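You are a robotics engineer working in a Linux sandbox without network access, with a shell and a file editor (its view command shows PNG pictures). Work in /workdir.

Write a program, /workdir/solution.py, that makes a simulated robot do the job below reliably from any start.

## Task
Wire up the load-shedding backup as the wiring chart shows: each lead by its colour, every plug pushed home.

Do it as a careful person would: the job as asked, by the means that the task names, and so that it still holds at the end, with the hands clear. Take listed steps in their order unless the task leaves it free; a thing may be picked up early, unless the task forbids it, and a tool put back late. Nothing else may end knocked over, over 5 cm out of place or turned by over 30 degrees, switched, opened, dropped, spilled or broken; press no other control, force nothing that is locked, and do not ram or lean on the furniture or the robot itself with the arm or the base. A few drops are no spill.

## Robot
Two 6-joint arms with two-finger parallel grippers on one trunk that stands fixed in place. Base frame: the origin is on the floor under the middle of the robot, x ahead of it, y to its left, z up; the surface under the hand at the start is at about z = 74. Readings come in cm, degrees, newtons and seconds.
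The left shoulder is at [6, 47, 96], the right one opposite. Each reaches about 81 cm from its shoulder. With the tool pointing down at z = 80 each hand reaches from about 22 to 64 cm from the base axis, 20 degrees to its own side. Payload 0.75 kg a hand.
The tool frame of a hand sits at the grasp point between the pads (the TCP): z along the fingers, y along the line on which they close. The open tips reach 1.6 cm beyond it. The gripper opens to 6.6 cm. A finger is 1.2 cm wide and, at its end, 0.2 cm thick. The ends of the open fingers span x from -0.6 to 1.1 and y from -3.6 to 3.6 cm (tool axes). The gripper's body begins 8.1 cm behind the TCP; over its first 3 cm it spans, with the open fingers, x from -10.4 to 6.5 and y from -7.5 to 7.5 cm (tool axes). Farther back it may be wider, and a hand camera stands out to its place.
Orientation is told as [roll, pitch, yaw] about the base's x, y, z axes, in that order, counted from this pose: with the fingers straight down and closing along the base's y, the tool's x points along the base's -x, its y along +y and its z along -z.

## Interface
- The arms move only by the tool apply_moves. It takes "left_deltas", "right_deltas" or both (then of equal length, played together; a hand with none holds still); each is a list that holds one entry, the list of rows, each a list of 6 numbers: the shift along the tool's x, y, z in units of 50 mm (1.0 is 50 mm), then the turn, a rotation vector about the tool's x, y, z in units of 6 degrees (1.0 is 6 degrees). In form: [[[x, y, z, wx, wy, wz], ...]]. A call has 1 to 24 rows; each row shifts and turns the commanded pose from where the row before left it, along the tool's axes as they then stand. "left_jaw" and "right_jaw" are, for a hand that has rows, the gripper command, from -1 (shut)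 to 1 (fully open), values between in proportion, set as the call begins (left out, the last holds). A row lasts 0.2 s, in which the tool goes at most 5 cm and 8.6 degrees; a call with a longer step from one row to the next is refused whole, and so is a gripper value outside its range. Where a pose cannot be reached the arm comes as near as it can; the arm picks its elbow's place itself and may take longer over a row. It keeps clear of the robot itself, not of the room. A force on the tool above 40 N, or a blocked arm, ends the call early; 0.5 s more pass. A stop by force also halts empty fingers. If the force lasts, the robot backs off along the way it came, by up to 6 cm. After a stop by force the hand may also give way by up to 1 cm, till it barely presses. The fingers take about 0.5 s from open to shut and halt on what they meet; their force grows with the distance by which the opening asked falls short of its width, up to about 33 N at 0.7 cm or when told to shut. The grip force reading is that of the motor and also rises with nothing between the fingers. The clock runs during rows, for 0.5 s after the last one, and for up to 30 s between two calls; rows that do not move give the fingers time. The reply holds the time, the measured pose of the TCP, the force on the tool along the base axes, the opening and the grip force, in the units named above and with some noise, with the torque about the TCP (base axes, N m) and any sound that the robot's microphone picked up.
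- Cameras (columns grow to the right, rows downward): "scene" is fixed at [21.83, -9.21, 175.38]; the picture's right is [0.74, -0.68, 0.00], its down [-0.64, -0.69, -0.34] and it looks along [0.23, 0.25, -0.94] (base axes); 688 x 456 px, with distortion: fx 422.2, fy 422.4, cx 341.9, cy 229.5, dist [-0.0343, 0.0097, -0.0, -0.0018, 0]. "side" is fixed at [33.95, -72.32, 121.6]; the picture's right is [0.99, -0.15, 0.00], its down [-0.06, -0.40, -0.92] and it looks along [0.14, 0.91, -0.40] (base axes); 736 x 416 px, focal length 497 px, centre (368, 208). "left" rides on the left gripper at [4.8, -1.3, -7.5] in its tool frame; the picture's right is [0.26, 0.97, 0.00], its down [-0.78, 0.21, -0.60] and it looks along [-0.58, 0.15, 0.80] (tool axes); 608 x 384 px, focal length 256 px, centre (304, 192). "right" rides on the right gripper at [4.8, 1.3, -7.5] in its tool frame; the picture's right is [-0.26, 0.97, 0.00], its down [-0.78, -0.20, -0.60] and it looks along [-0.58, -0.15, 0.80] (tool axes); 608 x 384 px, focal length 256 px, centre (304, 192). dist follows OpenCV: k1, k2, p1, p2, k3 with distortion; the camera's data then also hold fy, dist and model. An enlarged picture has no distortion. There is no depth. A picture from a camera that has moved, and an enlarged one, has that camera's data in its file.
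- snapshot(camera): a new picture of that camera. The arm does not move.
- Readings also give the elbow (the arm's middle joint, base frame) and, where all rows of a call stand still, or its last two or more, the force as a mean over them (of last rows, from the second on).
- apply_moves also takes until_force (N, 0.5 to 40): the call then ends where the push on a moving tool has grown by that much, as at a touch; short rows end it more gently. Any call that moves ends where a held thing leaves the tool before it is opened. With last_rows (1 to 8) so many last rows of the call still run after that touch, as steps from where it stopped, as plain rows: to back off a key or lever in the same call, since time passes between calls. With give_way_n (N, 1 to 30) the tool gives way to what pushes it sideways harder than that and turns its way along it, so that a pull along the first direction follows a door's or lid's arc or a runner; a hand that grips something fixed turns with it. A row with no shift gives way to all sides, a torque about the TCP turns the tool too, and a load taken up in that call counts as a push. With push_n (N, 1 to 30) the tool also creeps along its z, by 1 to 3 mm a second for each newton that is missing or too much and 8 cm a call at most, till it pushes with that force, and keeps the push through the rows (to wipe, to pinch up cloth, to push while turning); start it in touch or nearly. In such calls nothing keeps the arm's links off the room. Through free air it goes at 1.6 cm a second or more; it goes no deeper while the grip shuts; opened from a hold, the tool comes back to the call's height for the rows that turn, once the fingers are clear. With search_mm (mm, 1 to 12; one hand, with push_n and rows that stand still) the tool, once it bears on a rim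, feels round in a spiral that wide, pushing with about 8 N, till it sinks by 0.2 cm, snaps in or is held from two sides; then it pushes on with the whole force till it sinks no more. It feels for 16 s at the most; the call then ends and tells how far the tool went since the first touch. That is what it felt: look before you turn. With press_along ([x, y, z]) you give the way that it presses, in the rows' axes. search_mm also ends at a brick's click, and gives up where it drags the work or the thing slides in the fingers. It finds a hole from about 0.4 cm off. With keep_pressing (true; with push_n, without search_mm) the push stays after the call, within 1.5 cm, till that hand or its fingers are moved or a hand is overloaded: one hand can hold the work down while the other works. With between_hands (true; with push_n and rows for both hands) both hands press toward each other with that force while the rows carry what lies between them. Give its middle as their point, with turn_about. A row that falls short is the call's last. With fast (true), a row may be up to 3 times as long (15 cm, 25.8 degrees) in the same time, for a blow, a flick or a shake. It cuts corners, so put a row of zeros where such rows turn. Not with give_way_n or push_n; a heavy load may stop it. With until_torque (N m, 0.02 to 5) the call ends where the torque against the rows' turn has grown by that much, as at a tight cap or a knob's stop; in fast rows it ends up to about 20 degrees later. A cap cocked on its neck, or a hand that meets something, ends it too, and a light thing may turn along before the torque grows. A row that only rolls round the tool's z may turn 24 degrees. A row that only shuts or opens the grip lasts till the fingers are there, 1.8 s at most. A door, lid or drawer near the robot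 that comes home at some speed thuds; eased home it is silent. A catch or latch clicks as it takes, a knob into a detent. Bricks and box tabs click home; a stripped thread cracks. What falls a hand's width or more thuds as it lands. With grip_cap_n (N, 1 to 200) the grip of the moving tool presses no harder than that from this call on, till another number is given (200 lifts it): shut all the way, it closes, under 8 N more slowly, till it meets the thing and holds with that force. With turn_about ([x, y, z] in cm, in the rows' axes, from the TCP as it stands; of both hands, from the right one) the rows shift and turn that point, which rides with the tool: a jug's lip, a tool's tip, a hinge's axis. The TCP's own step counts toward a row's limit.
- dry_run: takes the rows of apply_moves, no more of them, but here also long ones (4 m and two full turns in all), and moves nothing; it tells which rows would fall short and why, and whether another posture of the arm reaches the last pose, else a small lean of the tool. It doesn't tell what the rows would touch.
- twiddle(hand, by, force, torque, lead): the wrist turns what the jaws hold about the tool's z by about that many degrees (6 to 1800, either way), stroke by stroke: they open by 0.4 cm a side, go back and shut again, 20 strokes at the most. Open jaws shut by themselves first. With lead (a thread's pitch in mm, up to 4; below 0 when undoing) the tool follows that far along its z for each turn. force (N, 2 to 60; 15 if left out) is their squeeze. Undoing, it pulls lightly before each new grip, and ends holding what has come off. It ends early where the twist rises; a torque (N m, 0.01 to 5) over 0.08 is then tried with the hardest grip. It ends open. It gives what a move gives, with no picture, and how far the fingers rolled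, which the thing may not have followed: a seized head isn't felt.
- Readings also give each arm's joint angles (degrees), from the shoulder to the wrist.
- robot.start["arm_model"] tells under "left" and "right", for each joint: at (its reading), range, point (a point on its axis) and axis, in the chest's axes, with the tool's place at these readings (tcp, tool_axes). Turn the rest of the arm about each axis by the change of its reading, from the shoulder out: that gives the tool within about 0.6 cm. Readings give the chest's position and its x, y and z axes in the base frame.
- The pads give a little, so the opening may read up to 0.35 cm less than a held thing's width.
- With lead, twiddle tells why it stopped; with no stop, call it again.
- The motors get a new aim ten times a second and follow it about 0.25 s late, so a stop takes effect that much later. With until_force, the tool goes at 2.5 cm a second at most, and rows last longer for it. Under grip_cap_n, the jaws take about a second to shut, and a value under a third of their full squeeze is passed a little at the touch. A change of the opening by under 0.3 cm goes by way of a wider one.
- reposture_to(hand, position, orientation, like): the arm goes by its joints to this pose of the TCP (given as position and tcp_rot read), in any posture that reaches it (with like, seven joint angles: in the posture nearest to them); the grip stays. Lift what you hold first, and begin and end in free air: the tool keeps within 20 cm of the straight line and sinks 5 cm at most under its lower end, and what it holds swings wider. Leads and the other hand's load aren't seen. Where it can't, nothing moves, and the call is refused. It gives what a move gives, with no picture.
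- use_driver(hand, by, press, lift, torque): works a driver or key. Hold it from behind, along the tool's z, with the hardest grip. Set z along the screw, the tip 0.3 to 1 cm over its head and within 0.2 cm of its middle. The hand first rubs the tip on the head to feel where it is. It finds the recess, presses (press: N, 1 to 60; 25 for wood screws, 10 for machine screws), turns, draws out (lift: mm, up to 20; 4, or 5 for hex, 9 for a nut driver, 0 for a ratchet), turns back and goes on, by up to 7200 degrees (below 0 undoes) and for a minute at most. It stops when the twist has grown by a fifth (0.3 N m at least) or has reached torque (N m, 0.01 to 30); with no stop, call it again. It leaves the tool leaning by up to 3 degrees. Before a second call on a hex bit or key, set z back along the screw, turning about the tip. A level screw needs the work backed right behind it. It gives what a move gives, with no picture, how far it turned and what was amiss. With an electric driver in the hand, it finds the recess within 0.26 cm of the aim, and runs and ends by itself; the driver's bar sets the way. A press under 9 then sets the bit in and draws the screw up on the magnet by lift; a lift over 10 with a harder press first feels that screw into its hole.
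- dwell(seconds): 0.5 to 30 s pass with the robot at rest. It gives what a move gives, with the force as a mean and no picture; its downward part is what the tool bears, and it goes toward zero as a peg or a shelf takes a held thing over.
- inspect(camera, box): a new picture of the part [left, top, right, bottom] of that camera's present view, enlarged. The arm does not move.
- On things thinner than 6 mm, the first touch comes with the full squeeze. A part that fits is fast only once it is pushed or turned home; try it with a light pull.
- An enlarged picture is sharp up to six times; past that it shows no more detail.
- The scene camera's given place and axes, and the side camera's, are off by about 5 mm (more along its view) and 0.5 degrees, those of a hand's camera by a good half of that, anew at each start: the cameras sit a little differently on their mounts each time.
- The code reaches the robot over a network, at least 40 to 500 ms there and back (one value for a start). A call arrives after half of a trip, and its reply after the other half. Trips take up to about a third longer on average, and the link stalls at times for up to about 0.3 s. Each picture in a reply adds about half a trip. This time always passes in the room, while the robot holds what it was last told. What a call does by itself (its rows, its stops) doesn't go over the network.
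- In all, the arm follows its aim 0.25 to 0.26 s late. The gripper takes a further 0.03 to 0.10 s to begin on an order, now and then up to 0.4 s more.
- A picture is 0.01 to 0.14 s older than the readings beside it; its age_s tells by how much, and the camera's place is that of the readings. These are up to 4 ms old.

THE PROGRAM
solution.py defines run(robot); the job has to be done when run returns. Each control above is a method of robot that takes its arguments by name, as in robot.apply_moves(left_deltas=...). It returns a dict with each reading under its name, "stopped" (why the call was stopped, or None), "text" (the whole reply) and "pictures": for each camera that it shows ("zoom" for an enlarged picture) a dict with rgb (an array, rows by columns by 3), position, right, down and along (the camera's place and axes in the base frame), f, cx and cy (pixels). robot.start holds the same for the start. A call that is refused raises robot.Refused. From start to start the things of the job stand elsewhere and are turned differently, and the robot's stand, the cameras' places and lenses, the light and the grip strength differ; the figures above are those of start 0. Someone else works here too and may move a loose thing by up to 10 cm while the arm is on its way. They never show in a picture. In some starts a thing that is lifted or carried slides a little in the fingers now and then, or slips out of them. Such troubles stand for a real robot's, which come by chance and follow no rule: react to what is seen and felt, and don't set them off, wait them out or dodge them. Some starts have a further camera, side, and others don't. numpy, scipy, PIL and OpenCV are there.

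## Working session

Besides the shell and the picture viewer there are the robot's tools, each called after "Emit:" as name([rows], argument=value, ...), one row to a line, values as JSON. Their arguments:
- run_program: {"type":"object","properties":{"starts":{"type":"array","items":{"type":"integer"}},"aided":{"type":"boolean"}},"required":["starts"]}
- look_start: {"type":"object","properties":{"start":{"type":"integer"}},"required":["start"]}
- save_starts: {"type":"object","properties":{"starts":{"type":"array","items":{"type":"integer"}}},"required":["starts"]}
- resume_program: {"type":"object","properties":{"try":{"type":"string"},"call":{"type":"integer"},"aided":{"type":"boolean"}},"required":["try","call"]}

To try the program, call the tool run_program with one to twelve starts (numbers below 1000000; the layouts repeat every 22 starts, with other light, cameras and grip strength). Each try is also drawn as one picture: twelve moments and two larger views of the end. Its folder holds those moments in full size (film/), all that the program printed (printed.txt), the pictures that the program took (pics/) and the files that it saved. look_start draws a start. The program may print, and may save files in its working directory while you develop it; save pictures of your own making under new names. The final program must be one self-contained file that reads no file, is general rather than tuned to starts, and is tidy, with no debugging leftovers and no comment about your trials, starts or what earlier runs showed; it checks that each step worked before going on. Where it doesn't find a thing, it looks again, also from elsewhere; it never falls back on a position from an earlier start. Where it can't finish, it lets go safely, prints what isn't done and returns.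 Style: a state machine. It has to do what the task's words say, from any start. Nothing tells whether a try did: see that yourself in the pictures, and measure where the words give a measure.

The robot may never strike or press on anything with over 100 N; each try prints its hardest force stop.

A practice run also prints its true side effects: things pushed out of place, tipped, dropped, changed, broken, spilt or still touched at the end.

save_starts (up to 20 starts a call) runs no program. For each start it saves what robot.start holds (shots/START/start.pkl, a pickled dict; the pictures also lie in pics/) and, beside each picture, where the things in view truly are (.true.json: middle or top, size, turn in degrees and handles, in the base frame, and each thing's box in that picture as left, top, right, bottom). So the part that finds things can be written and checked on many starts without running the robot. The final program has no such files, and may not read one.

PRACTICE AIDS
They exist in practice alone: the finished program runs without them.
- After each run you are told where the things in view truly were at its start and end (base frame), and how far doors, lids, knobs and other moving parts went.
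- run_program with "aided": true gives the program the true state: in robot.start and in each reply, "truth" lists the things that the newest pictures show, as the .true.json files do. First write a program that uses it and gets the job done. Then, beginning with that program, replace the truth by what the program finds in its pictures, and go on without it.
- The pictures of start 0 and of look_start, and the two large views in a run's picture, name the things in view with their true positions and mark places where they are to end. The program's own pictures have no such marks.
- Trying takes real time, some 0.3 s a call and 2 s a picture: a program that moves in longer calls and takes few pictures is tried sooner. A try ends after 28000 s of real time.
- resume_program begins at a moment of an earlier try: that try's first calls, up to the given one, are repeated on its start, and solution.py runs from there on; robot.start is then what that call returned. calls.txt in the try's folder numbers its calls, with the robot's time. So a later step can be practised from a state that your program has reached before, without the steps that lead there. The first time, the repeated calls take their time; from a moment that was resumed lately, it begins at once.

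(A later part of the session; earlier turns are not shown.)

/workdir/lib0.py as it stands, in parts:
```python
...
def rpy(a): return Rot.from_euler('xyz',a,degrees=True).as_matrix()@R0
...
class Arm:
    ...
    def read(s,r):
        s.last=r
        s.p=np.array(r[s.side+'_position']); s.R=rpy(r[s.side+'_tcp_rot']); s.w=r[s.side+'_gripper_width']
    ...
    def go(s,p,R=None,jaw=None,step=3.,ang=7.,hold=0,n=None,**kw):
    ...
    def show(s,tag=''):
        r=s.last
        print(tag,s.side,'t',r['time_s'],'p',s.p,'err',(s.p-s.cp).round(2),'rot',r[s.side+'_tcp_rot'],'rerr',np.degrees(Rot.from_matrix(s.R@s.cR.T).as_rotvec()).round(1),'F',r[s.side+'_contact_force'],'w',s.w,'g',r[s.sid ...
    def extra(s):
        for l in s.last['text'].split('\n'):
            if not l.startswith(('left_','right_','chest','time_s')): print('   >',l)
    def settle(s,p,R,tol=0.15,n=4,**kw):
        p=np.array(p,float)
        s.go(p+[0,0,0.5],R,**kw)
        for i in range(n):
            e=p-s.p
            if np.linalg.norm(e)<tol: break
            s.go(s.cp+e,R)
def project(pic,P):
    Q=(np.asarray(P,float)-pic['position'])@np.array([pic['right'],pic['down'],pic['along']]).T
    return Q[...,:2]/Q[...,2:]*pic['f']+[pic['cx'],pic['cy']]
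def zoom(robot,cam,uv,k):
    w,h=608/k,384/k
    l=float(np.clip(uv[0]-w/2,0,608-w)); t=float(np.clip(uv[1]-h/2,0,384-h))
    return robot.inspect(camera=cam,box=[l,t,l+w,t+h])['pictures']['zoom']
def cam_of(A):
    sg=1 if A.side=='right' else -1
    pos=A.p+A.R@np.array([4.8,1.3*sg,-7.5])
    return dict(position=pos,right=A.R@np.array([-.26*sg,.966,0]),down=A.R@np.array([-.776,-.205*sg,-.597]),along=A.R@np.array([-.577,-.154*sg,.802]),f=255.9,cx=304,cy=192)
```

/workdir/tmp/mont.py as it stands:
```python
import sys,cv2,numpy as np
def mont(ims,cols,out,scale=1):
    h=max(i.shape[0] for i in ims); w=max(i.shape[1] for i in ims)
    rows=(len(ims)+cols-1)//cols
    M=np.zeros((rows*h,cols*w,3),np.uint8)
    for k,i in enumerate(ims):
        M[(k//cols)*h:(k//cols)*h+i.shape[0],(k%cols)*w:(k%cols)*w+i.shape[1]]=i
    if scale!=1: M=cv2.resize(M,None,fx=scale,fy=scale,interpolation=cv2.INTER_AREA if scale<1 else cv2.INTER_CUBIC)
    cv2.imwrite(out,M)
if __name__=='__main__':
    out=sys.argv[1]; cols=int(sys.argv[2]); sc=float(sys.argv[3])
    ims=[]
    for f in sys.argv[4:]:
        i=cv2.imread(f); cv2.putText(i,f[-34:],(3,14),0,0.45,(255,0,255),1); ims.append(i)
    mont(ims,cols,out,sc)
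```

View /workdir/tmp/m1.png

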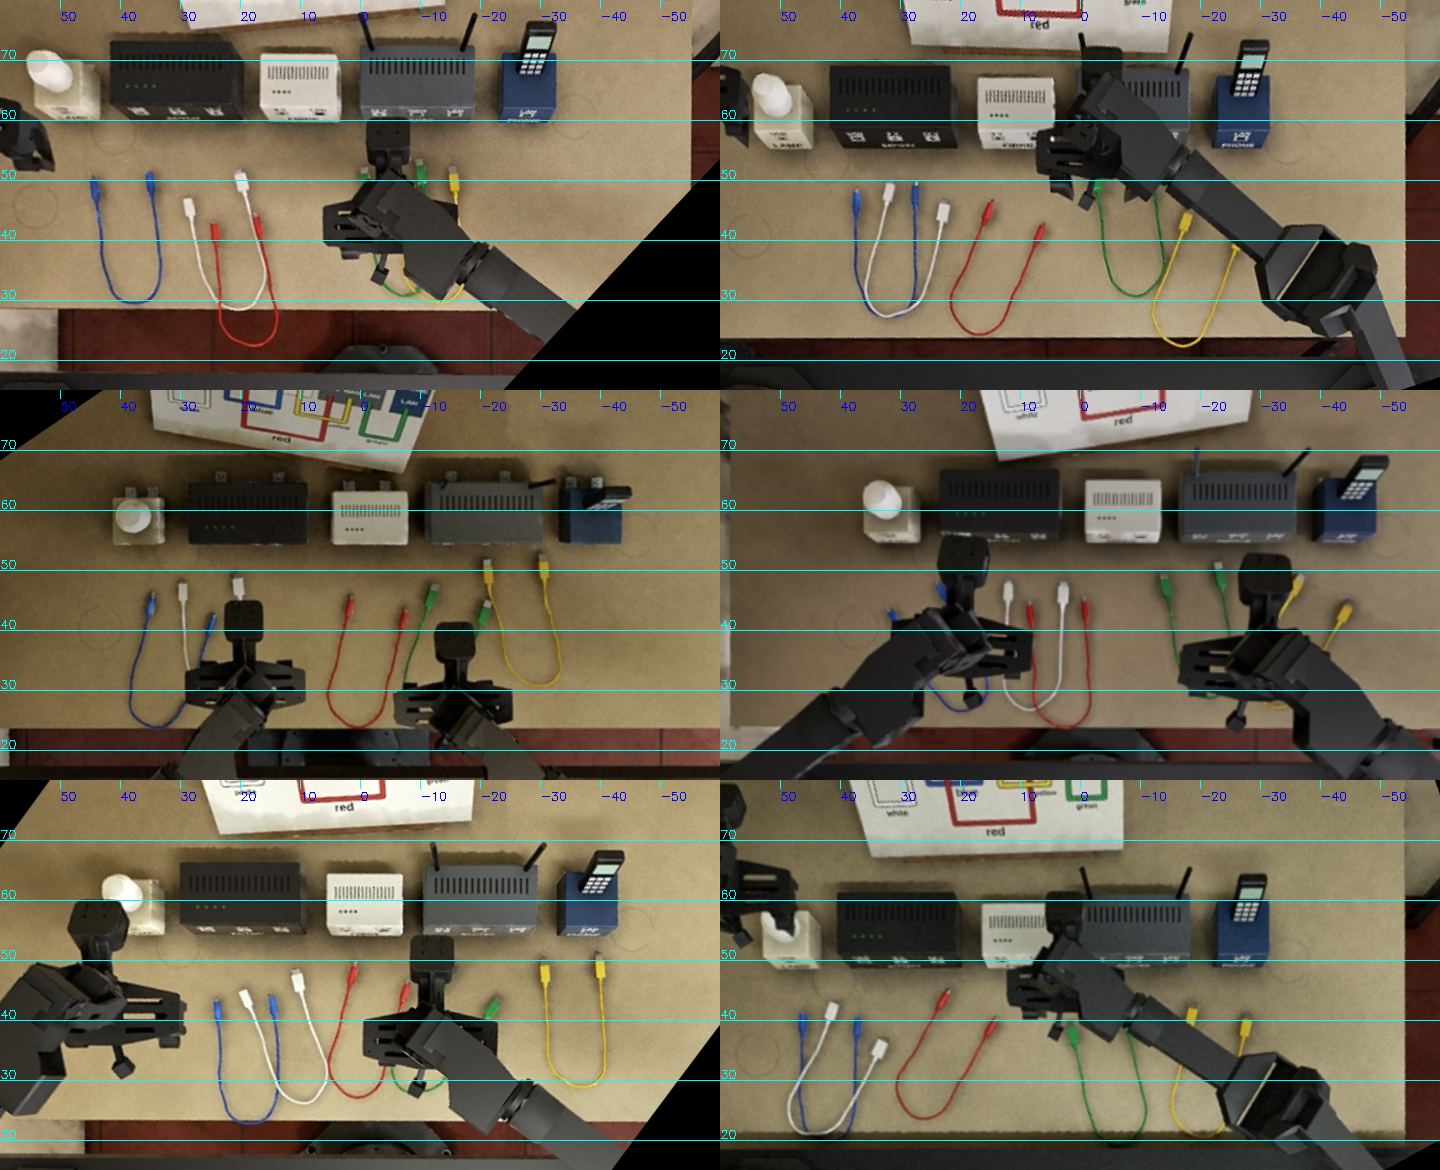

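```bash
cd /workdir; P=runs/005_start0/pics; python3 tmp/mont.py tmp/m1.png 3 1 $P/{003,007,010,014,019,022,026,029,033,036}_zoom.png $P/009_right.png $P/025_left.png;  python3 tmp/mont.py tmp/m2.png 3 0.8 $P/041_right.png $P/042_zoom.png $P/049_right.png $P/054_zoom.png $P/055_zoom.png $P/064_zoom.png
```

```text
(no output)
```

View /workdir/tmp/m1.png

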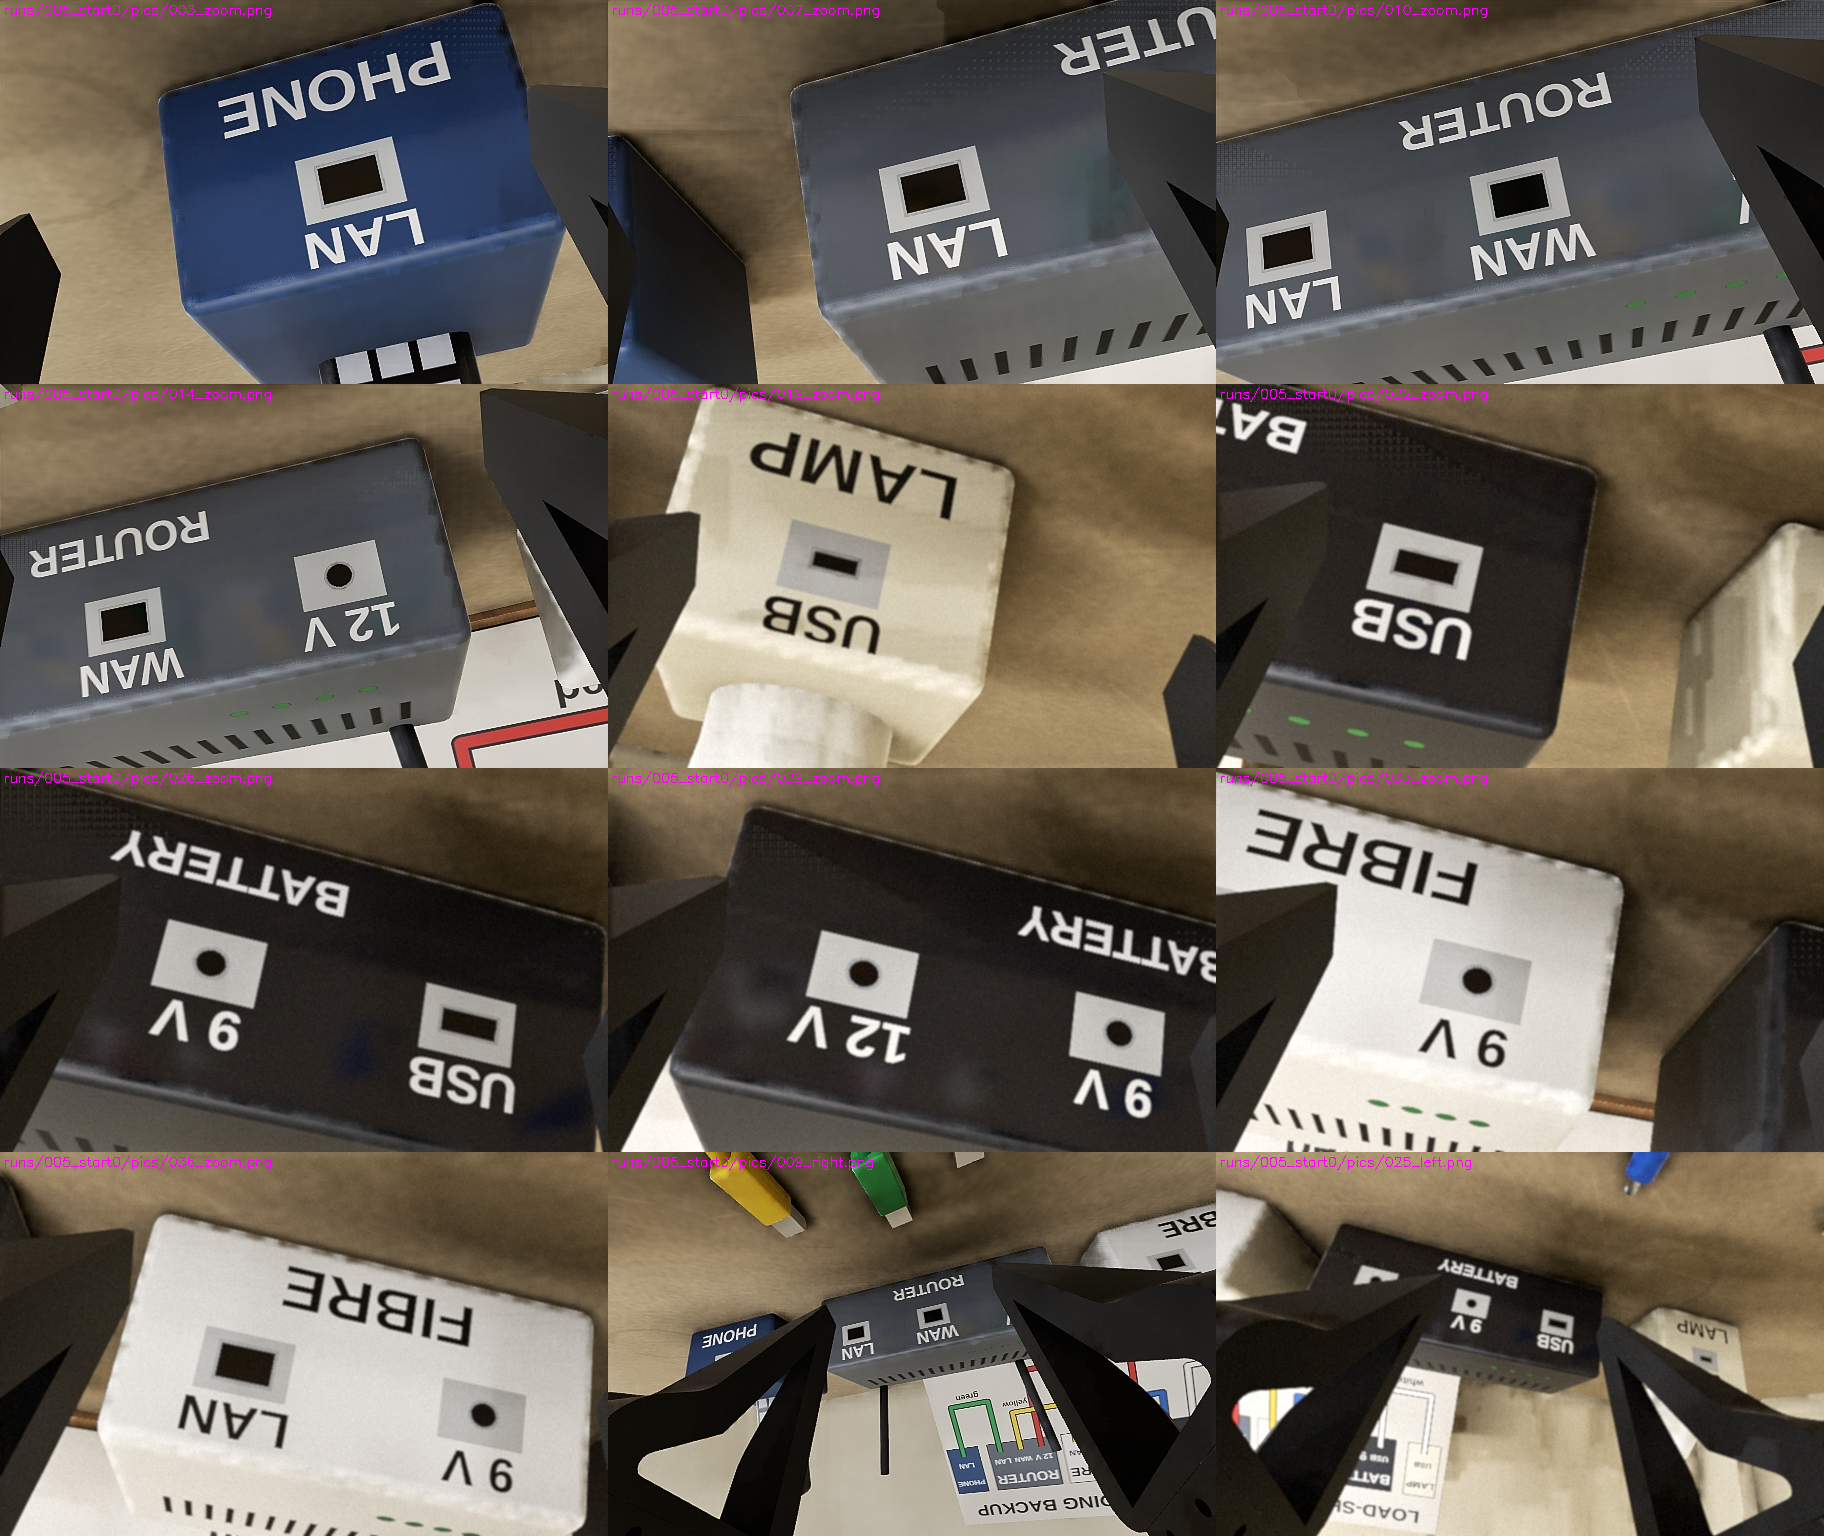

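View /workdir/tmp/m2.png

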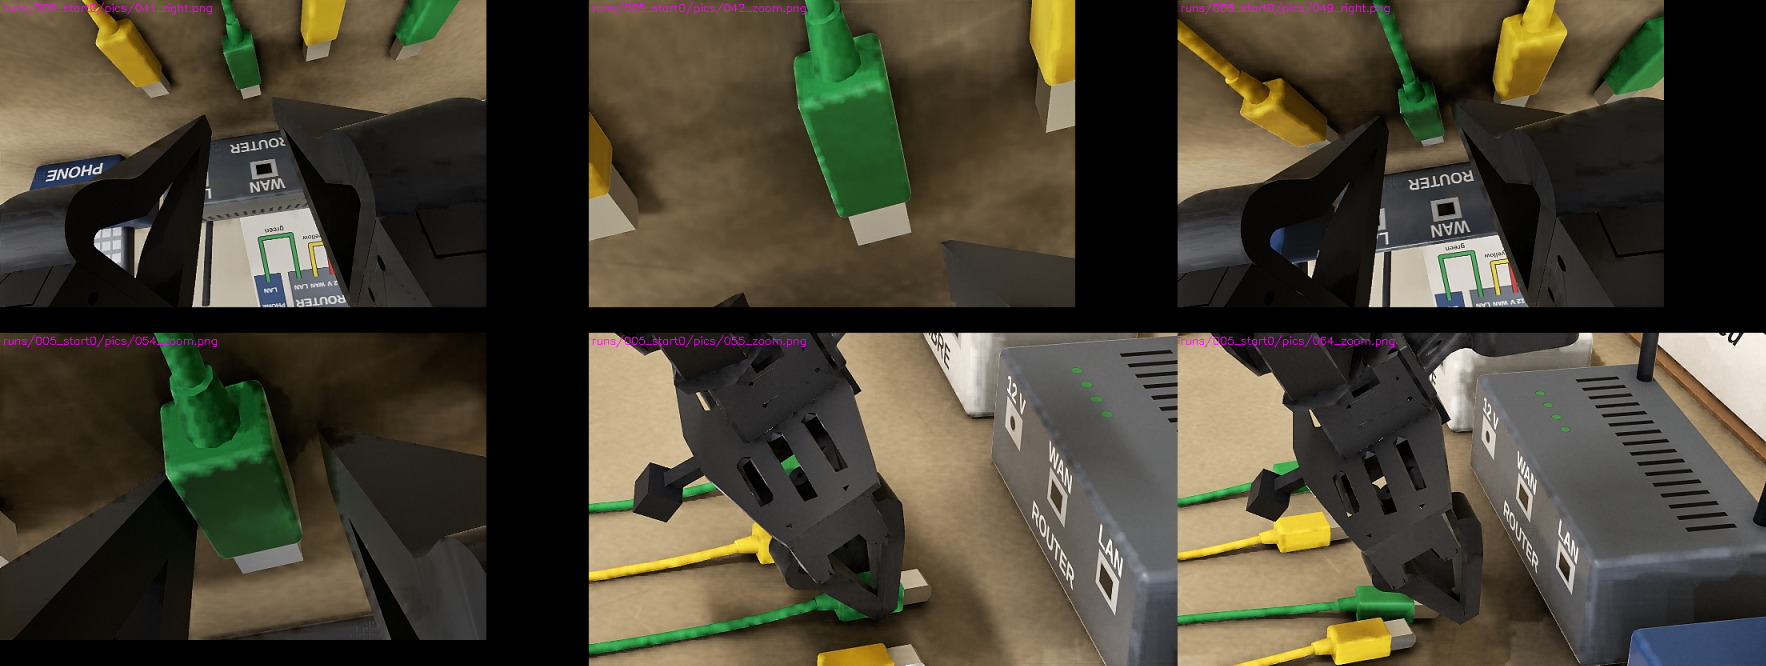

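```bash
cd /workdir; cat > solution.py <<'E'
import sys,os
sys.path.insert(0,'/workdir')
from lib0 import *
def run(robot):
    A=Arm(robot,'right')
    for c,yaw,to in [([50.4,-10.2,74.6],8,[54.5,-15.5,79.0]),([41.7,16.6,74.6],13,None)]:
      if to is None:
        A.go(A.cp,jaw=0.0); A.go([40,-20,90])
        A=Arm(robot,'left'); c=[48.7,34.3,74.6]; yaw=7; to=[54.5,30,79]
      for pitch in [-30]:
        c=np.array(c); R=rpy([0,pitch,yaw])
        tcp=c-R[:,2]*1.0; tcp[2]=76.2
        A.settle(tcp+[0,0,3],R,jaw=0.0); A.show('above')
        A.settle(tcp+[0,0,.3],R); A.show('down')
        A.go(A.cp+[0,0,-.3]); A.show('down')
        A.go(A.cp,jaw=-1); A.show('shut'); A.extra()
        A.go(A.cp+[0,0,3]); A.show('up')
        A.settle(to,rpy([0,pitch,0])); A.show('lift')
        robot.snapshot(camera=A.side); zoom(robot,A.side,project(cam_of(A),A.p+[2,0,-1]),3)
        if A.side=='right': robot.inspect(camera='side',box=[380,250,520,335])
        else: robot.inspect(camera='side',box=[330,150,450,225])
        print([t for t in robot.dwell(seconds=.5)['truth'] if 'plug' in t['name'] and t['centre'][2]>75])
E
```

```text
(no output)
```

Emit:
run_program(starts=[0], aided=true)

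```text
start 0: the program ran to its end; ended at 37 s after 32 calls; force stops 0; side effects: bk blue lead b is still touched; picture: runs/006_start0/film.png
truly, at the start (base frame, cm): blue lead middle [36.6, 37.5, 74.2]; blue plug middle [47.6, 43.4, 74.6], turned -83.0 degrees; blue plug middle [48.7, 34.3, 74.6], turned -83.0 degrees; white lead middle [35.6, 20.7, 74.2]; white plug middle [44.6, 27.9, 74.4], turned -81.0 degrees; white plug middle [48.9, 19.3, 74.5], turned -75.0 degrees; red lead middle [29.7, 18.4, 74.3]; red plug middle [40.6, 23.7, 74.6], turned -85.0 degrees; red plug middle [41.7, 16.6, 74.6], turned -77.0 degrees; green lead middle [38.1, -7.3, 74.3]; green plug middle [49.1, -1.1, 74.6], turned -82.0 degrees; green plug middle [50.4, -10.2, 74.6], turned -82.0 degrees; yellow lead middle [36.9, -12.3, 74.3]; yellow plug middle [48.2, -6.5, 74.6], turned -84.0 degrees; yellow plug middle [49.1, -15.6, 74.6], turned -84.0 degrees
truly, at the end (base frame, cm): blue lead middle [40.7, 33.9, 75.0]; blue plug middle [47.8, 43.7, 74.6], turned -71.0 degrees; blue plug middle [55.0, 30.6, 77.5], turned -90.0 degrees; white lead middle [35.6, 20.7, 74.2]; white plug middle [44.6, 27.9, 74.4], turned -81.0 degrees; white plug middle [48.9, 19.3, 74.5], turned -75.0 degrees; red lead middle [29.7, 18.4, 74.3]; red plug middle [40.6, 23.7, 74.6], turned -85.0 degrees; red plug middle [41.7, 16.6, 74.6], turned -77.0 degrees; green lead middle [40.7, -10.9, 74.7]; green plug middle [49.2, -1.1, 74.6], turned -73.0 degrees; green plug middle [54.6, -14.6, 74.9], turned -82.0 degrees; yellow lead middle [36.9, -12.3, 74.3]; yellow plug middle [48.2, -6.5, 74.6], turned -84.0 degrees; yellow plug middle [49.1, -15.6, 74.6], turned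 -84.0 degrees; wiring chart middle [84.7, 7.7, 87.3], turned -84.0 degrees
above right t 3.4 p [ 49.94 -10.22  79.08] err [-0.11  0.24  0.85] rot [0.6, -30.5, 7.9] rerr [ 0.6 -0.4  0.2] F [1.2, 0.8, 1.1] w 3.3 g 0.0
down right t 8.7 p [ 49.84 -10.22  76.25] err [-0.15 -0.03 -0.32] rot [0.0, -29.7, 8.1] rerr [-0.   0.3  0.1] F [-2.1, -2.0, 0.3] w 3.3 g 0.0
down right t 9.7 p [ 49.87 -10.21  76.28] err [-0.12 -0.02  0.01] rot [0.0, -29.8, 8.1] rerr [-0.   0.2  0.1] F [-1.3, -0.9, 1.2] w 3.3 g 0.1
shut right t 11.0 p [ 49.89 -10.19  76.3 ] err [-0.1  -0.    0.03] rot [0.1, -29.9, 8.0] rerr [0.1 0.1 0. ] F [-1.3, -2.2, 0.6] w 1.4 g 32.8
   > right joints allow a turn about the tool's z of: [110.0, -240.0]
up right t 12.1 p [ 49.66 -10.41  77.6 ] err [-0.33 -0.22 -1.67] rot [-0.7, -28.8, 8.3] rerr [-0.8  1.1 -0. ] F [1.5, 1.9, -2.6] w 1.4 g 32.2
lift right t 14.6 p [ 54.53 -15.42  79.05] err [-0.48  0.01 -1.08] rot [-0.4, -29.0, 0.6] rerr [-0.4  1.   0.4] F [-1.5, -1.1, -0.8] w 1.4 g 33.6
[{'name': 'green plug', 'centre': [55.2, -16.0, 77.5], 'size': [1.5, 1.3, 5.0], 'yaw': -90.0, 'tilt': 89, 'foot_top_z': [76.8, 78.2]}]
above left t 24.7 p [48.26 34.19 79.23] err [ 0.49 -0.01  0.72] rot [-0.7, -30.8, 7.7] rerr [-0.5 -0.9  0.3] F [0.5, -0.2, 0.9] w 3.3 g 0.0
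down left t 26.8 p [48.27 34.21 76.47] err [-0.1  -0.04  0.35] rot [-0.1, -30.1, 6.9] rerr [-0.1 -0.1 -0.2] F [-3.0, 0.9, 2.4] w 3.3 g 0.1
down left t 27.8 p [48.33 34.23 76.17] err [-0.04 -0.02  0.35] rot [-0.1, -30.1, 7.0] rerr [-0.1 -0.1 -0.1] F [-2.9, 0.2, 1.9] w 3.3 g 0.1
shut left t 29.1 p [48.42 34.19 76.19] err [ 0.05 -0.06  0.37] rot [-0.2, -30.4, 7.0] rerr [-0.1 -0.4 -0.1] F [-2.3, 0.7, 1.9] w 1.04 g 33.1
   > left joints allow a turn about the tool's z of: [280.0, -70.0]
up left t 30.1 p [48.17 34.26 77.78] err [-0.2   0.01 -1.04] rot [0.6, -29.2, 6.4] rerr [ 0.4  0.9 -0.3] F [2.0, -0.3, -2.6] w 1.04 g 33.5
lift left t 33.7 p [54.62 29.95 79.02] err [-0.11  0.18  0.25] rot [0.2, -30.1, 0.3] rerr [ 0.2 -0.1  0.4] F [-3.8, 1.9, 1.6] w 1.04 g 32.9
[{'name': 'blue plug', 'centre': [55.0, 30.6, 77.5], 'size': [1.2, 1.2, 4.6], 'yaw': -90.0, 'tilt': 90, 'foot_top_z': [76.9, 78.2]}]
```

```bash
cd /workdir; R=$(ls -d runs/* | tail -1); cut -c1-250 $R/printed.txt; python3 tmp/mont.py tmp/m1.png 3 1 $(ls $R/pics/*.png | tail -n +5)
```

```text
above right t 3.4 p [ 49.94 -10.22  79.08] err [-0.11  0.24  0.85] rot [0.6, -30.5, 7.9] rerr [ 0.6 -0.4  0.2] F [1.2, 0.8, 1.1] w 3.3 g 0.0
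down right t 8.7 p [ 49.84 -10.22  76.25] err [-0.15 -0.03 -0.32] rot [0.0, -29.7, 8.1] rerr [-0.   0.3  0.1] F [-2.1, -2.0, 0.3] w 3.3 g 0.0
down right t 9.7 p [ 49.87 -10.21  76.28] err [-0.12 -0.02  0.01] rot [0.0, -29.8, 8.1] rerr [-0.   0.2  0.1] F [-1.3, -0.9, 1.2] w 3.3 g 0.1
shut right t 11.0 p [ 49.89 -10.19  76.3 ] err [-0.1  -0.    0.03] rot [0.1, -29.9, 8.0] rerr [0.1 0.1 0. ] F [-1.3, -2.2, 0.6] w 1.4 g 32.8
   > right joints allow a turn about the tool's z of: [110.0, -240.0]
up right t 12.1 p [ 49.66 -10.41  77.6 ] err [-0.33 -0.22 -1.67] rot [-0.7, -28.8, 8.3] rerr [-0.8  1.1 -0. ] F [1.5, 1.9, -2.6] w 1.4 g 32.2
lift right t 14.6 p [ 54.53 -15.42  79.05] err [-0.48  0.01 -1.08] rot [-0.4, -29.0, 0.6] rerr [-0.4  1.   0.4] F [-1.5, -1.1, -0.8] w 1.4 g 33.6
[{'name': 'green plug', 'centre': [55.2, -16.0, 77.5], 'size': [1.5, 1.3, 5.0], 'yaw': -90.0, 'tilt': 89, 'foot_top_z': [76.8, 78.2]}]
above left t 24.7 p [48.26 34.19 79.23] err [ 0.49 -0.01  0.72] rot [-0.7, -30.8, 7.7] rerr [-0.5 -0.9  0.3] F [0.5, -0.2, 0.9] w 3.3 g 0.0
down left t 26.8 p [48.27 34.21 76.47] err [-0.1  -0.04  0.35] rot [-0.1, -30.1, 6.9] rerr [-0.1 -0.1 -0.2] F [-3.0, 0.9, 2.4] w 3.3 g 0.1
down left t 27.8 p [48.33 34.23 76.17] err [-0.04 -0.02  0.35] rot [-0.1, -30.1, 7.0] rerr [-0.1 -0.1 -0.1] F [-2.9, 0.2, 1.9] w 3.3 g 0.1
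shut left t 29.1 p [48.42 34.19 76.19] err [ 0.05 -0.06  0.37] rot [-0.2, -30.4, 7.0] rerr [-0.1 -0.4 -0.1] F [-2.3, 0.7, 1.9] w 1.04 g 33.1
   > left joints allow a turn about the tool's z of: [280.0, -70.0]
up left t 30.1 p [48.17 34.26 77.78] err [-0.2   0.01 -1.04] rot [0.6, -29.2, 6.4] rerr [ 0.4  0.9 -0.3] F [2.0, -0.3, -2.6] w 1.04 g 33.5
lift left t 33.7 p [54.62 29.95 79.02] err [-0.11  0.18  0.25] rot [0.2, -30.1, 0.3] rerr [ 0.2 -0.1  0.4] F [-3.8, 1.9, 1.6] w 1.04 g 32.9
[{'name': 'blue plug', 'centre': [55.0, 30.6, 77.5], 'size': [1.2, 1.2, 4.6], 'yaw': -90.0, 'tilt': 90, 'foot_top_z': [76.9, 78.2]}]
```

View /workdir/tmp/m1.png

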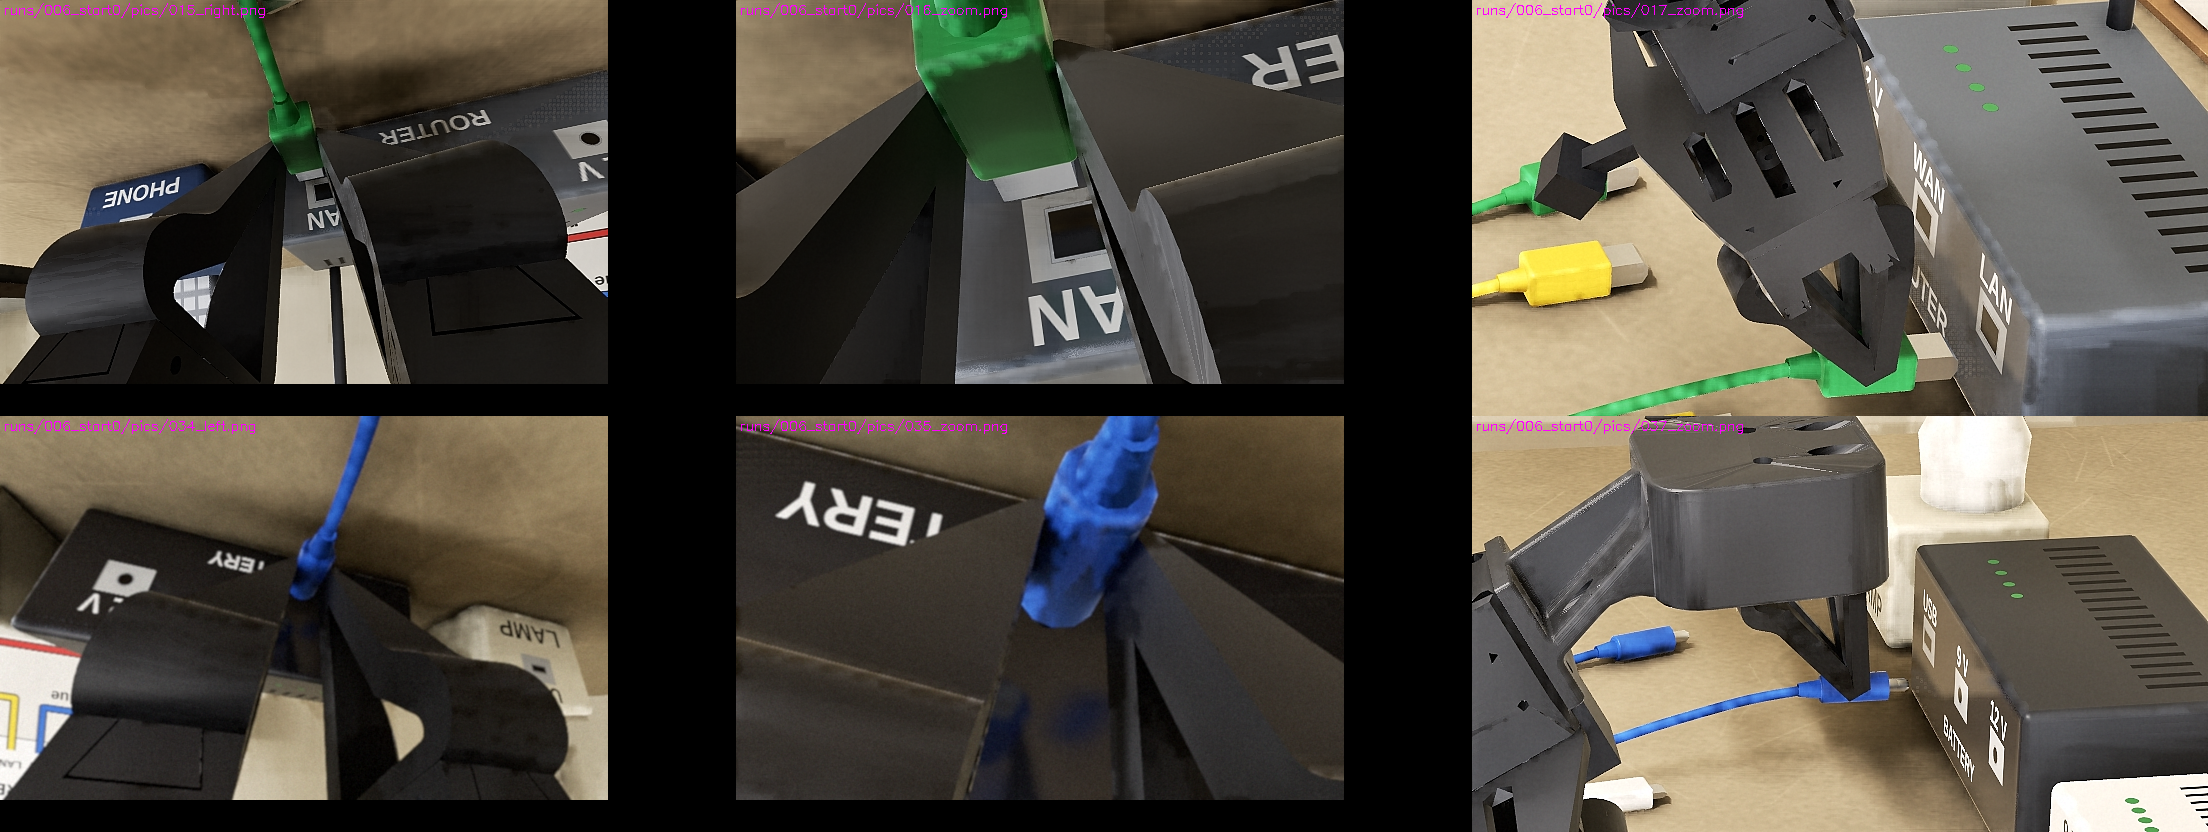

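```bash
cd /workdir; cat > tmp/u.py <<'E'
import json,cv2,numpy as np,glob,pickle,sys
from scipy.spatial.transform import Rotation as Rot
from scipy.optimize import least_squares
sys.path.insert(0,'/workdir/tmp')
from mont import mont
def load(f):
    d=json.load(open(f[:-4]+'.json'))
    d={k:(np.array(v) if isinstance(v,list) else v) for k,v in d.items()}
    d['rgb']=np.ascontiguousarray(cv2.imread(f)[...,::-1]); d['name']=f
    d['R']=Rot.from_matrix(np.array([d['right'],d['down'],d['along']]).T).as_matrix()
    return d
def proj(d,P,R=None,t=None):
    R=d['R'] if R is None else R; t=d['position'] if t is None else t
    Q=(np.asarray(P,float)-t)@R
    return Q[...,:2]/Q[...,2:]*d['f']+[d['cx'],d['cy']]
def rect(d,x,y0,y1,z0,z1,s,R=None,t=None):
    ys=np.arange(y1,y0,-1/s); zs=np.arange(z1,z0,-1/s)
    Z,Y=np.meshgrid(zs,ys,indexing='ij')
    uv=proj(d,np.stack([np.full_like(Y,x),Y,Z],-1),R,t).astype('f4')-0.5
    return cv2.remap(d['rgb'],uv[...,0],uv[...,1],cv2.INTER_LINEAR)
E
cat > solution.py <<'E'
import sys,os
sys.path.insert(0,'/workdir')
from lib0 import *
def run(robot):
    A=Arm(robot,'right'); B=Arm(robot,'left')
    log=[]
    def shoot(A,pt,k):
        r=robot.dwell(seconds=.5); A.read(r)
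        z=zoom(robot,A.side,project(cam_of(A),pt),k)
        log.append(dict(side=A.side,p=A.p,R=A.R,q=r[A.side+'_joint angles'],pic=z,cp=A.cp,cR=A.cR))
    for H,ys in [(A,[-30,-24,-18,-12,-6,0,6]),(B,[50,44,38,32,26,20,14,8,2])]:
        for y in ys:
            H.go([46,y,84],rpy([0,-35,0])); shoot(H,[59.5,y,77.5],2.5)
        for y in ys[::-1]:
            H.go([44,y,80],rpy([0,-40,0])); shoot(H,[59.5,y,77.5],2.5)
        for y in ys[1::2]:
            sg=1 if H is A else -1
            H.go([45,y-4*sg,86],rpy([0,-28,20*sg])); shoot(H,[59.5,y,77.5],2.5)
        H.go([38,-25*sg,95],rpy([0,-20,0]))
    pickle.dump(log,open('log.pkl','wb'))
E
```

```text
(no output)
```

Emit:
run_program(starts=[0])

```text
start 0: the program ran to its end; ended at 133 s after 119 calls; force stops 0; side effects: none; picture: runs/007_start0/film.png
truly, at the start (base frame, cm): blue lead middle [36.6, 37.5, 74.2]; blue plug middle [47.6, 43.4, 74.6], turned -83.0 degrees; blue plug middle [48.7, 34.3, 74.6], turned -83.0 degrees; white lead middle [35.6, 20.7, 74.2]; white plug middle [44.6, 27.9, 74.4], turned -81.0 degrees; white plug middle [48.9, 19.3, 74.5], turned -75.0 degrees; red lead middle [29.7, 18.4, 74.3]; red plug middle [40.6, 23.7, 74.6], turned -85.0 degrees; red plug middle [41.7, 16.6, 74.6], turned -77.0 degrees; green lead middle [38.1, -7.3, 74.3]; green plug middle [49.1, -1.1, 74.6], turned -82.0 degrees; green plug middle [50.4, -10.2, 74.6], turned -82.0 degrees; yellow lead middle [36.9, -12.3, 74.3]; yellow plug middle [48.2, -6.5, 74.6], turned -84.0 degrees; yellow plug middle [49.1, -15.6, 74.6], turned -84.0 degrees
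truly, at the end (base frame, cm): blue lead middle [36.6, 37.5, 74.2]; blue plug middle [47.6, 43.4, 74.6], turned -83.0 degrees; blue plug middle [48.7, 34.3, 74.6], turned -83.0 degrees; white lead middle [35.6, 20.7, 74.2]; white plug middle [44.6, 27.9, 74.4], turned -81.0 degrees; white plug middle [48.9, 19.3, 74.5], turned -75.0 degrees; red lead middle [29.7, 18.4, 74.3]; red plug middle [40.6, 23.7, 74.6], turned -85.0 degrees; red plug middle [41.7, 16.6, 74.6], turned -77.0 degrees; green lead middle [38.1, -7.3, 74.3]; green plug middle [49.1, -1.1, 74.6], turned -82.0 degrees; green plug middle [50.4, -10.2, 74.6], turned -82.0 degrees; yellow lead middle [36.9, -12.3, 74.3]; yellow plug middle [48.2, -6.5, 74.6], turned -84.0 degrees; yellow plug middle [49.1, -15.6, 74.6], turned -84.0 degrees; wiring chart middle [84.7, 7.7, 87.3], turned -84.0 degrees
```

```bash
cd /workdir; R=$(ls -d runs/* | tail -1); ls $R; python3 - <<'E'
import sys; sys.path.insert(0,'tmp')
from u import *
L=pickle.load(open(sorted(glob.glob('runs/*/log.pkl'))[-1],'rb'))
print(len(L))
mont([np.ascontiguousarray(l['pic']['rgb'][...,::-1]) for l in L[::2]],5,'tmp/m1.png',0.5)
E
```

```text
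calls.txt
film
film.png
log.pkl
pics
printed.txt
solution.py
39
```

View /workdir/tmp/m1.png

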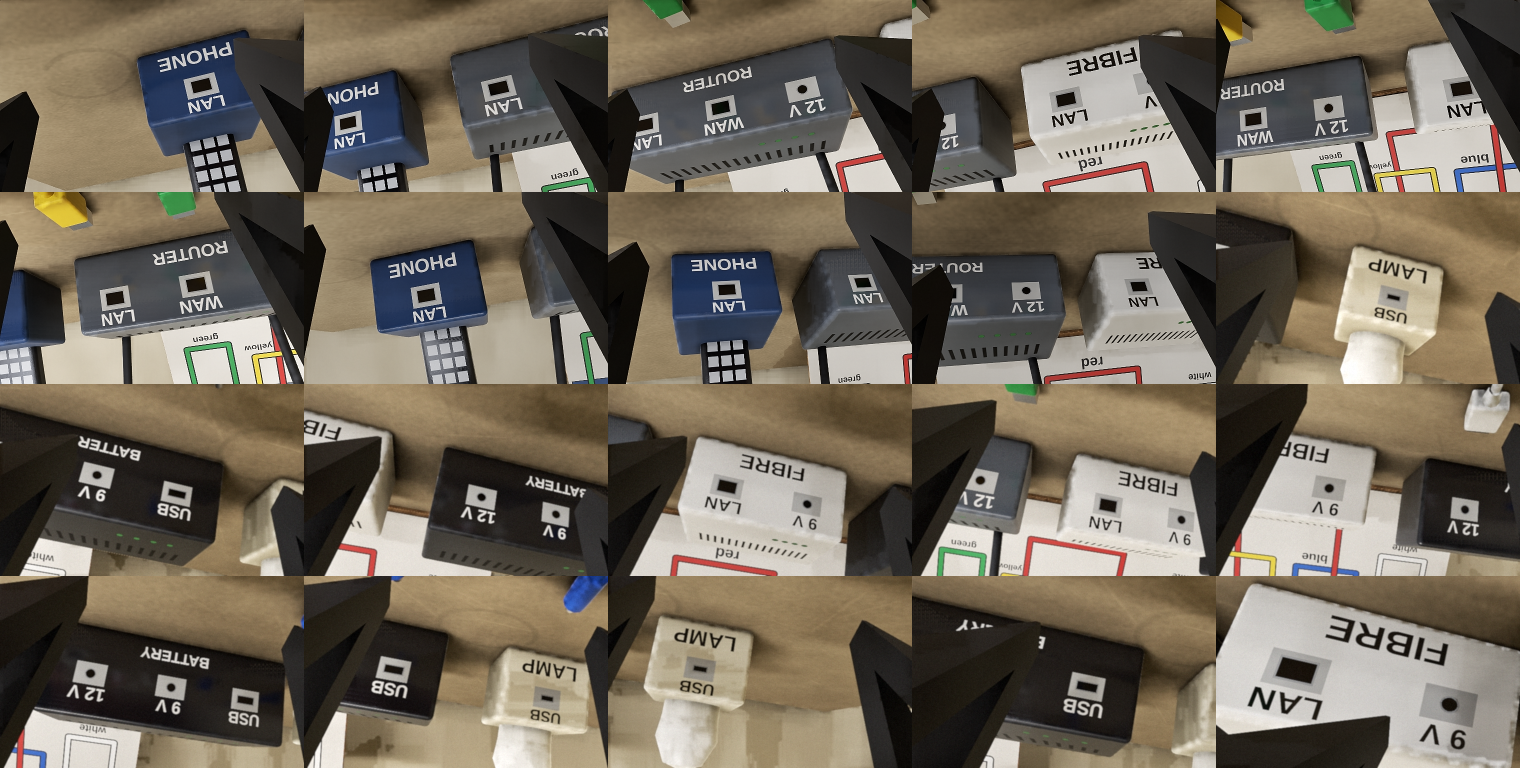

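```bash
cd /workdir; cat > tmp/ba.py <<'E'
import sys; sys.path.insert(0,'tmp')
from u import *
from scipy.sparse import lil_matrix
L=pickle.load(open('runs/007_start0/log.pkl','rb'))
V=[]
for l in L:
    d=dict(l['pic']); d['R']=Rot.from_matrix(np.array([d['right'],d['down'],d['along']]).T).as_matrix(); d['side']=l['side']; V.append(d)
for f in sorted(glob.glob('runs/005_start0/pics/*zoom.png'))[:10]:
    d=load(f); d['side']='right' if d['position'][1]<0 else 'left'; V.append(d)
X=59.5; s=40
sift=cv2.SIFT_create(contrastThreshold=0.03)
F=[]
for d in V:
    yc=d['position'][1]
    im=rect(d,X,yc-16,yc+16,72,82,s); g=cv2.cvtColor(im,cv2.COLOR_RGB2GRAY)
    k,de=sift.detectAndCompute(g,None)
    yz=np.array([[yc+16-p.pt[0]/s,82-p.pt[1]/s] for p in k])
    uv=proj(d,np.c_[np.full(len(yz),X),yz])
    F.append((yz,uv,de))
M=[]
bf=cv2.BFMatcher()
for i in range(len(V)):
    for j in range(i):
        if abs(V[i]['position'][1]-V[j]['position'][1])>16: continue
        m=[a for a,b in bf.knnMatch(F[i][2],F[j][2],k=2) if a.distance<.75*b.distance]
        a=np.array([x.queryIdx for x in m],int); b=np.array([x.trainIdx for x in m],int)
        ok=np.linalg.norm(F[i][0][a]-F[j][0][b],axis=1)<2.5; a,b=a[ok],b[ok]
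        if len(a)<15: continue
        H,inl=cv2.findHomography(F[i][0][a],F[j][0][b],cv2.RANSAC,0.03); inl=inl.ravel()>0
        if inl.sum()>=15: M.append((i,j,F[i][1][a[inl]],F[j][1][b[inl]]))
print(len(M),sum(len(m[2]) for m in M))
def pose(d,x): return Rot.from_rotvec(x[:3]).as_matrix()@d['R'], d['position']+x[3:]
def back(d,R,t,uv):
    r=np.c_[(uv-[d['cx'],d['cy']])/d['f'],np.ones(len(uv))]@R.T
    return (t+r*((X-t[0])/r[:,:1]))[:,1:]
def res(x):
    x=x.reshape(-1,6); P=[pose(d,xx) for d,xx in zip(V,x)]
    o=[]
    for i,j,a,b in M:
        e=(back(V[i],*P[i],a)-back(V[j],*P[j],b)).ravel()/0.012
        o.append(e/np.sqrt(np.sqrt(1+e*e/4)))
    for sd in ['left','right']:
        k=np.array([d['side']==sd for d in V]); mu=x[k].mean(0)
        o.append(((x[k]-mu)/[.015,.015,.015,.3,.3,.3]).ravel()); o.append(mu/[.05,.05,.05,.3,.3,.3])
    return np.concatenate(o)
x=np.zeros(len(V)*6)
for it in range(8):
    r0=res(x); J=np.stack([(res(x+np.eye(len(x))[k]*1e-5)-r0)/1e-5 for k in range(len(x))],1)
    x-=np.linalg.solve(J.T@J,J.T@r0); print(np.sqrt((r0**2).mean()))
x=x.reshape(-1,6)
for d,xx in zip(V,x):
    d['Rt'],d['tt']=pose(d,xx)
pickle.dump(V,open('tmp/V.pkl','wb'))
for d,xx in list(zip(V,x))[::2]: print(d['side'],d['position'].round(0),np.degrees(xx[:3]).round(1),xx[3:].round(2))
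E
time python3 tmp/ba.py
```

```text
268 15267
6.465184526290996
6.342769931236987
6.254695966684962
6.135551692503254
6.0618173943462805
5.940472500543312
5.8920160061002145
5.780713723479861
right [ 38. -28.  88.] [0.7 1.1 0.8] [ 1.33  1.35 -0.35]
right [ 38. -17.  88.] [0.6 0.9 0.9] [ 1.08  0.89 -0.25]
right [38. -5. 88.] [0.8 0.6 0.8] [ 0.82  0.51 -0.18]
right [38.  7. 88.] [0.7 0.5 1.1] [0.65 0.07 0.05]
right [35.  1. 81.] [ 1.  -0.   0.4] [ 0.79  0.49 -0.1 ]
right [ 35. -11.  82.] [0.8 2.  0.7] [1.11 0.65 0.51]
right [ 35. -23.  82.] [0.2 0.1 1.3] [ 1.12  0.92 -0.38]
right [ 37. -29.  90.] [1.2 1.  1.4] [ 1.5   1.16 -0.45]
right [37. -6. 91.] [0.9 0.5 0.6] [ 0.83  0.5  -0.15]
left [38. 43. 88.] [ 0.4  0.7 -0.1] [ 0.64 -0.24  0.69]
left [38. 31. 88.] [ 0.5  0.9 -0. ] [ 0.69 -0.16  0.64]
left [38. 19. 88.] [0.4 2.2 0.2] [1.07 0.07 0.82]
left [38.  7. 88.] [ 0.3  2.3 -0.4] [1.02 0.58 0.68]
left [36.  0. 84.] [ 0.7  2.8 -0.5] [1.14 0.94 0.83]
left [35. 13. 82.] [0.8 0.8 0.9] [0.76 0.03 0.37]
left [36. 25. 83.] [0.9 1.8 0.7] [ 0.93 -0.19  0.98]
left [35. 37. 83.] [0.4 1.3 0.5] [ 0.71 -0.37  1.02]
left [36. 45. 83.] [0.6 0.9 0.3] [ 0.64 -0.42  0.94]
left [39. 34. 85.] [0.7 1.1 0. ] [ 0.69 -0.19  0.79]
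left [47. 12. 85.] [ 0.2  1.5 -0.6] [0.61 0.53 0.29]
right [ 44. -14.  86.] [0.9 0.8 0.4] [ 0.88  0.93 -0.23]
right [40. -3. 86.] [0.5 0.5 0.3] [ 0.85  0.58 -0.16]
left [44. 35. 86.] [0.9 1.6 0.5] [ 0.65 -0.32  0.94]
left [44. 22. 86.] [ 0.3  1.8 -0. ] [0.8  0.17 0.7 ]
left [42.  6. 86.] [ 0.2  2.4 -0.4] [0.95 0.63 0.53]
real	0m31.372s
user	0m32.959s
sys	0m0.938s
```

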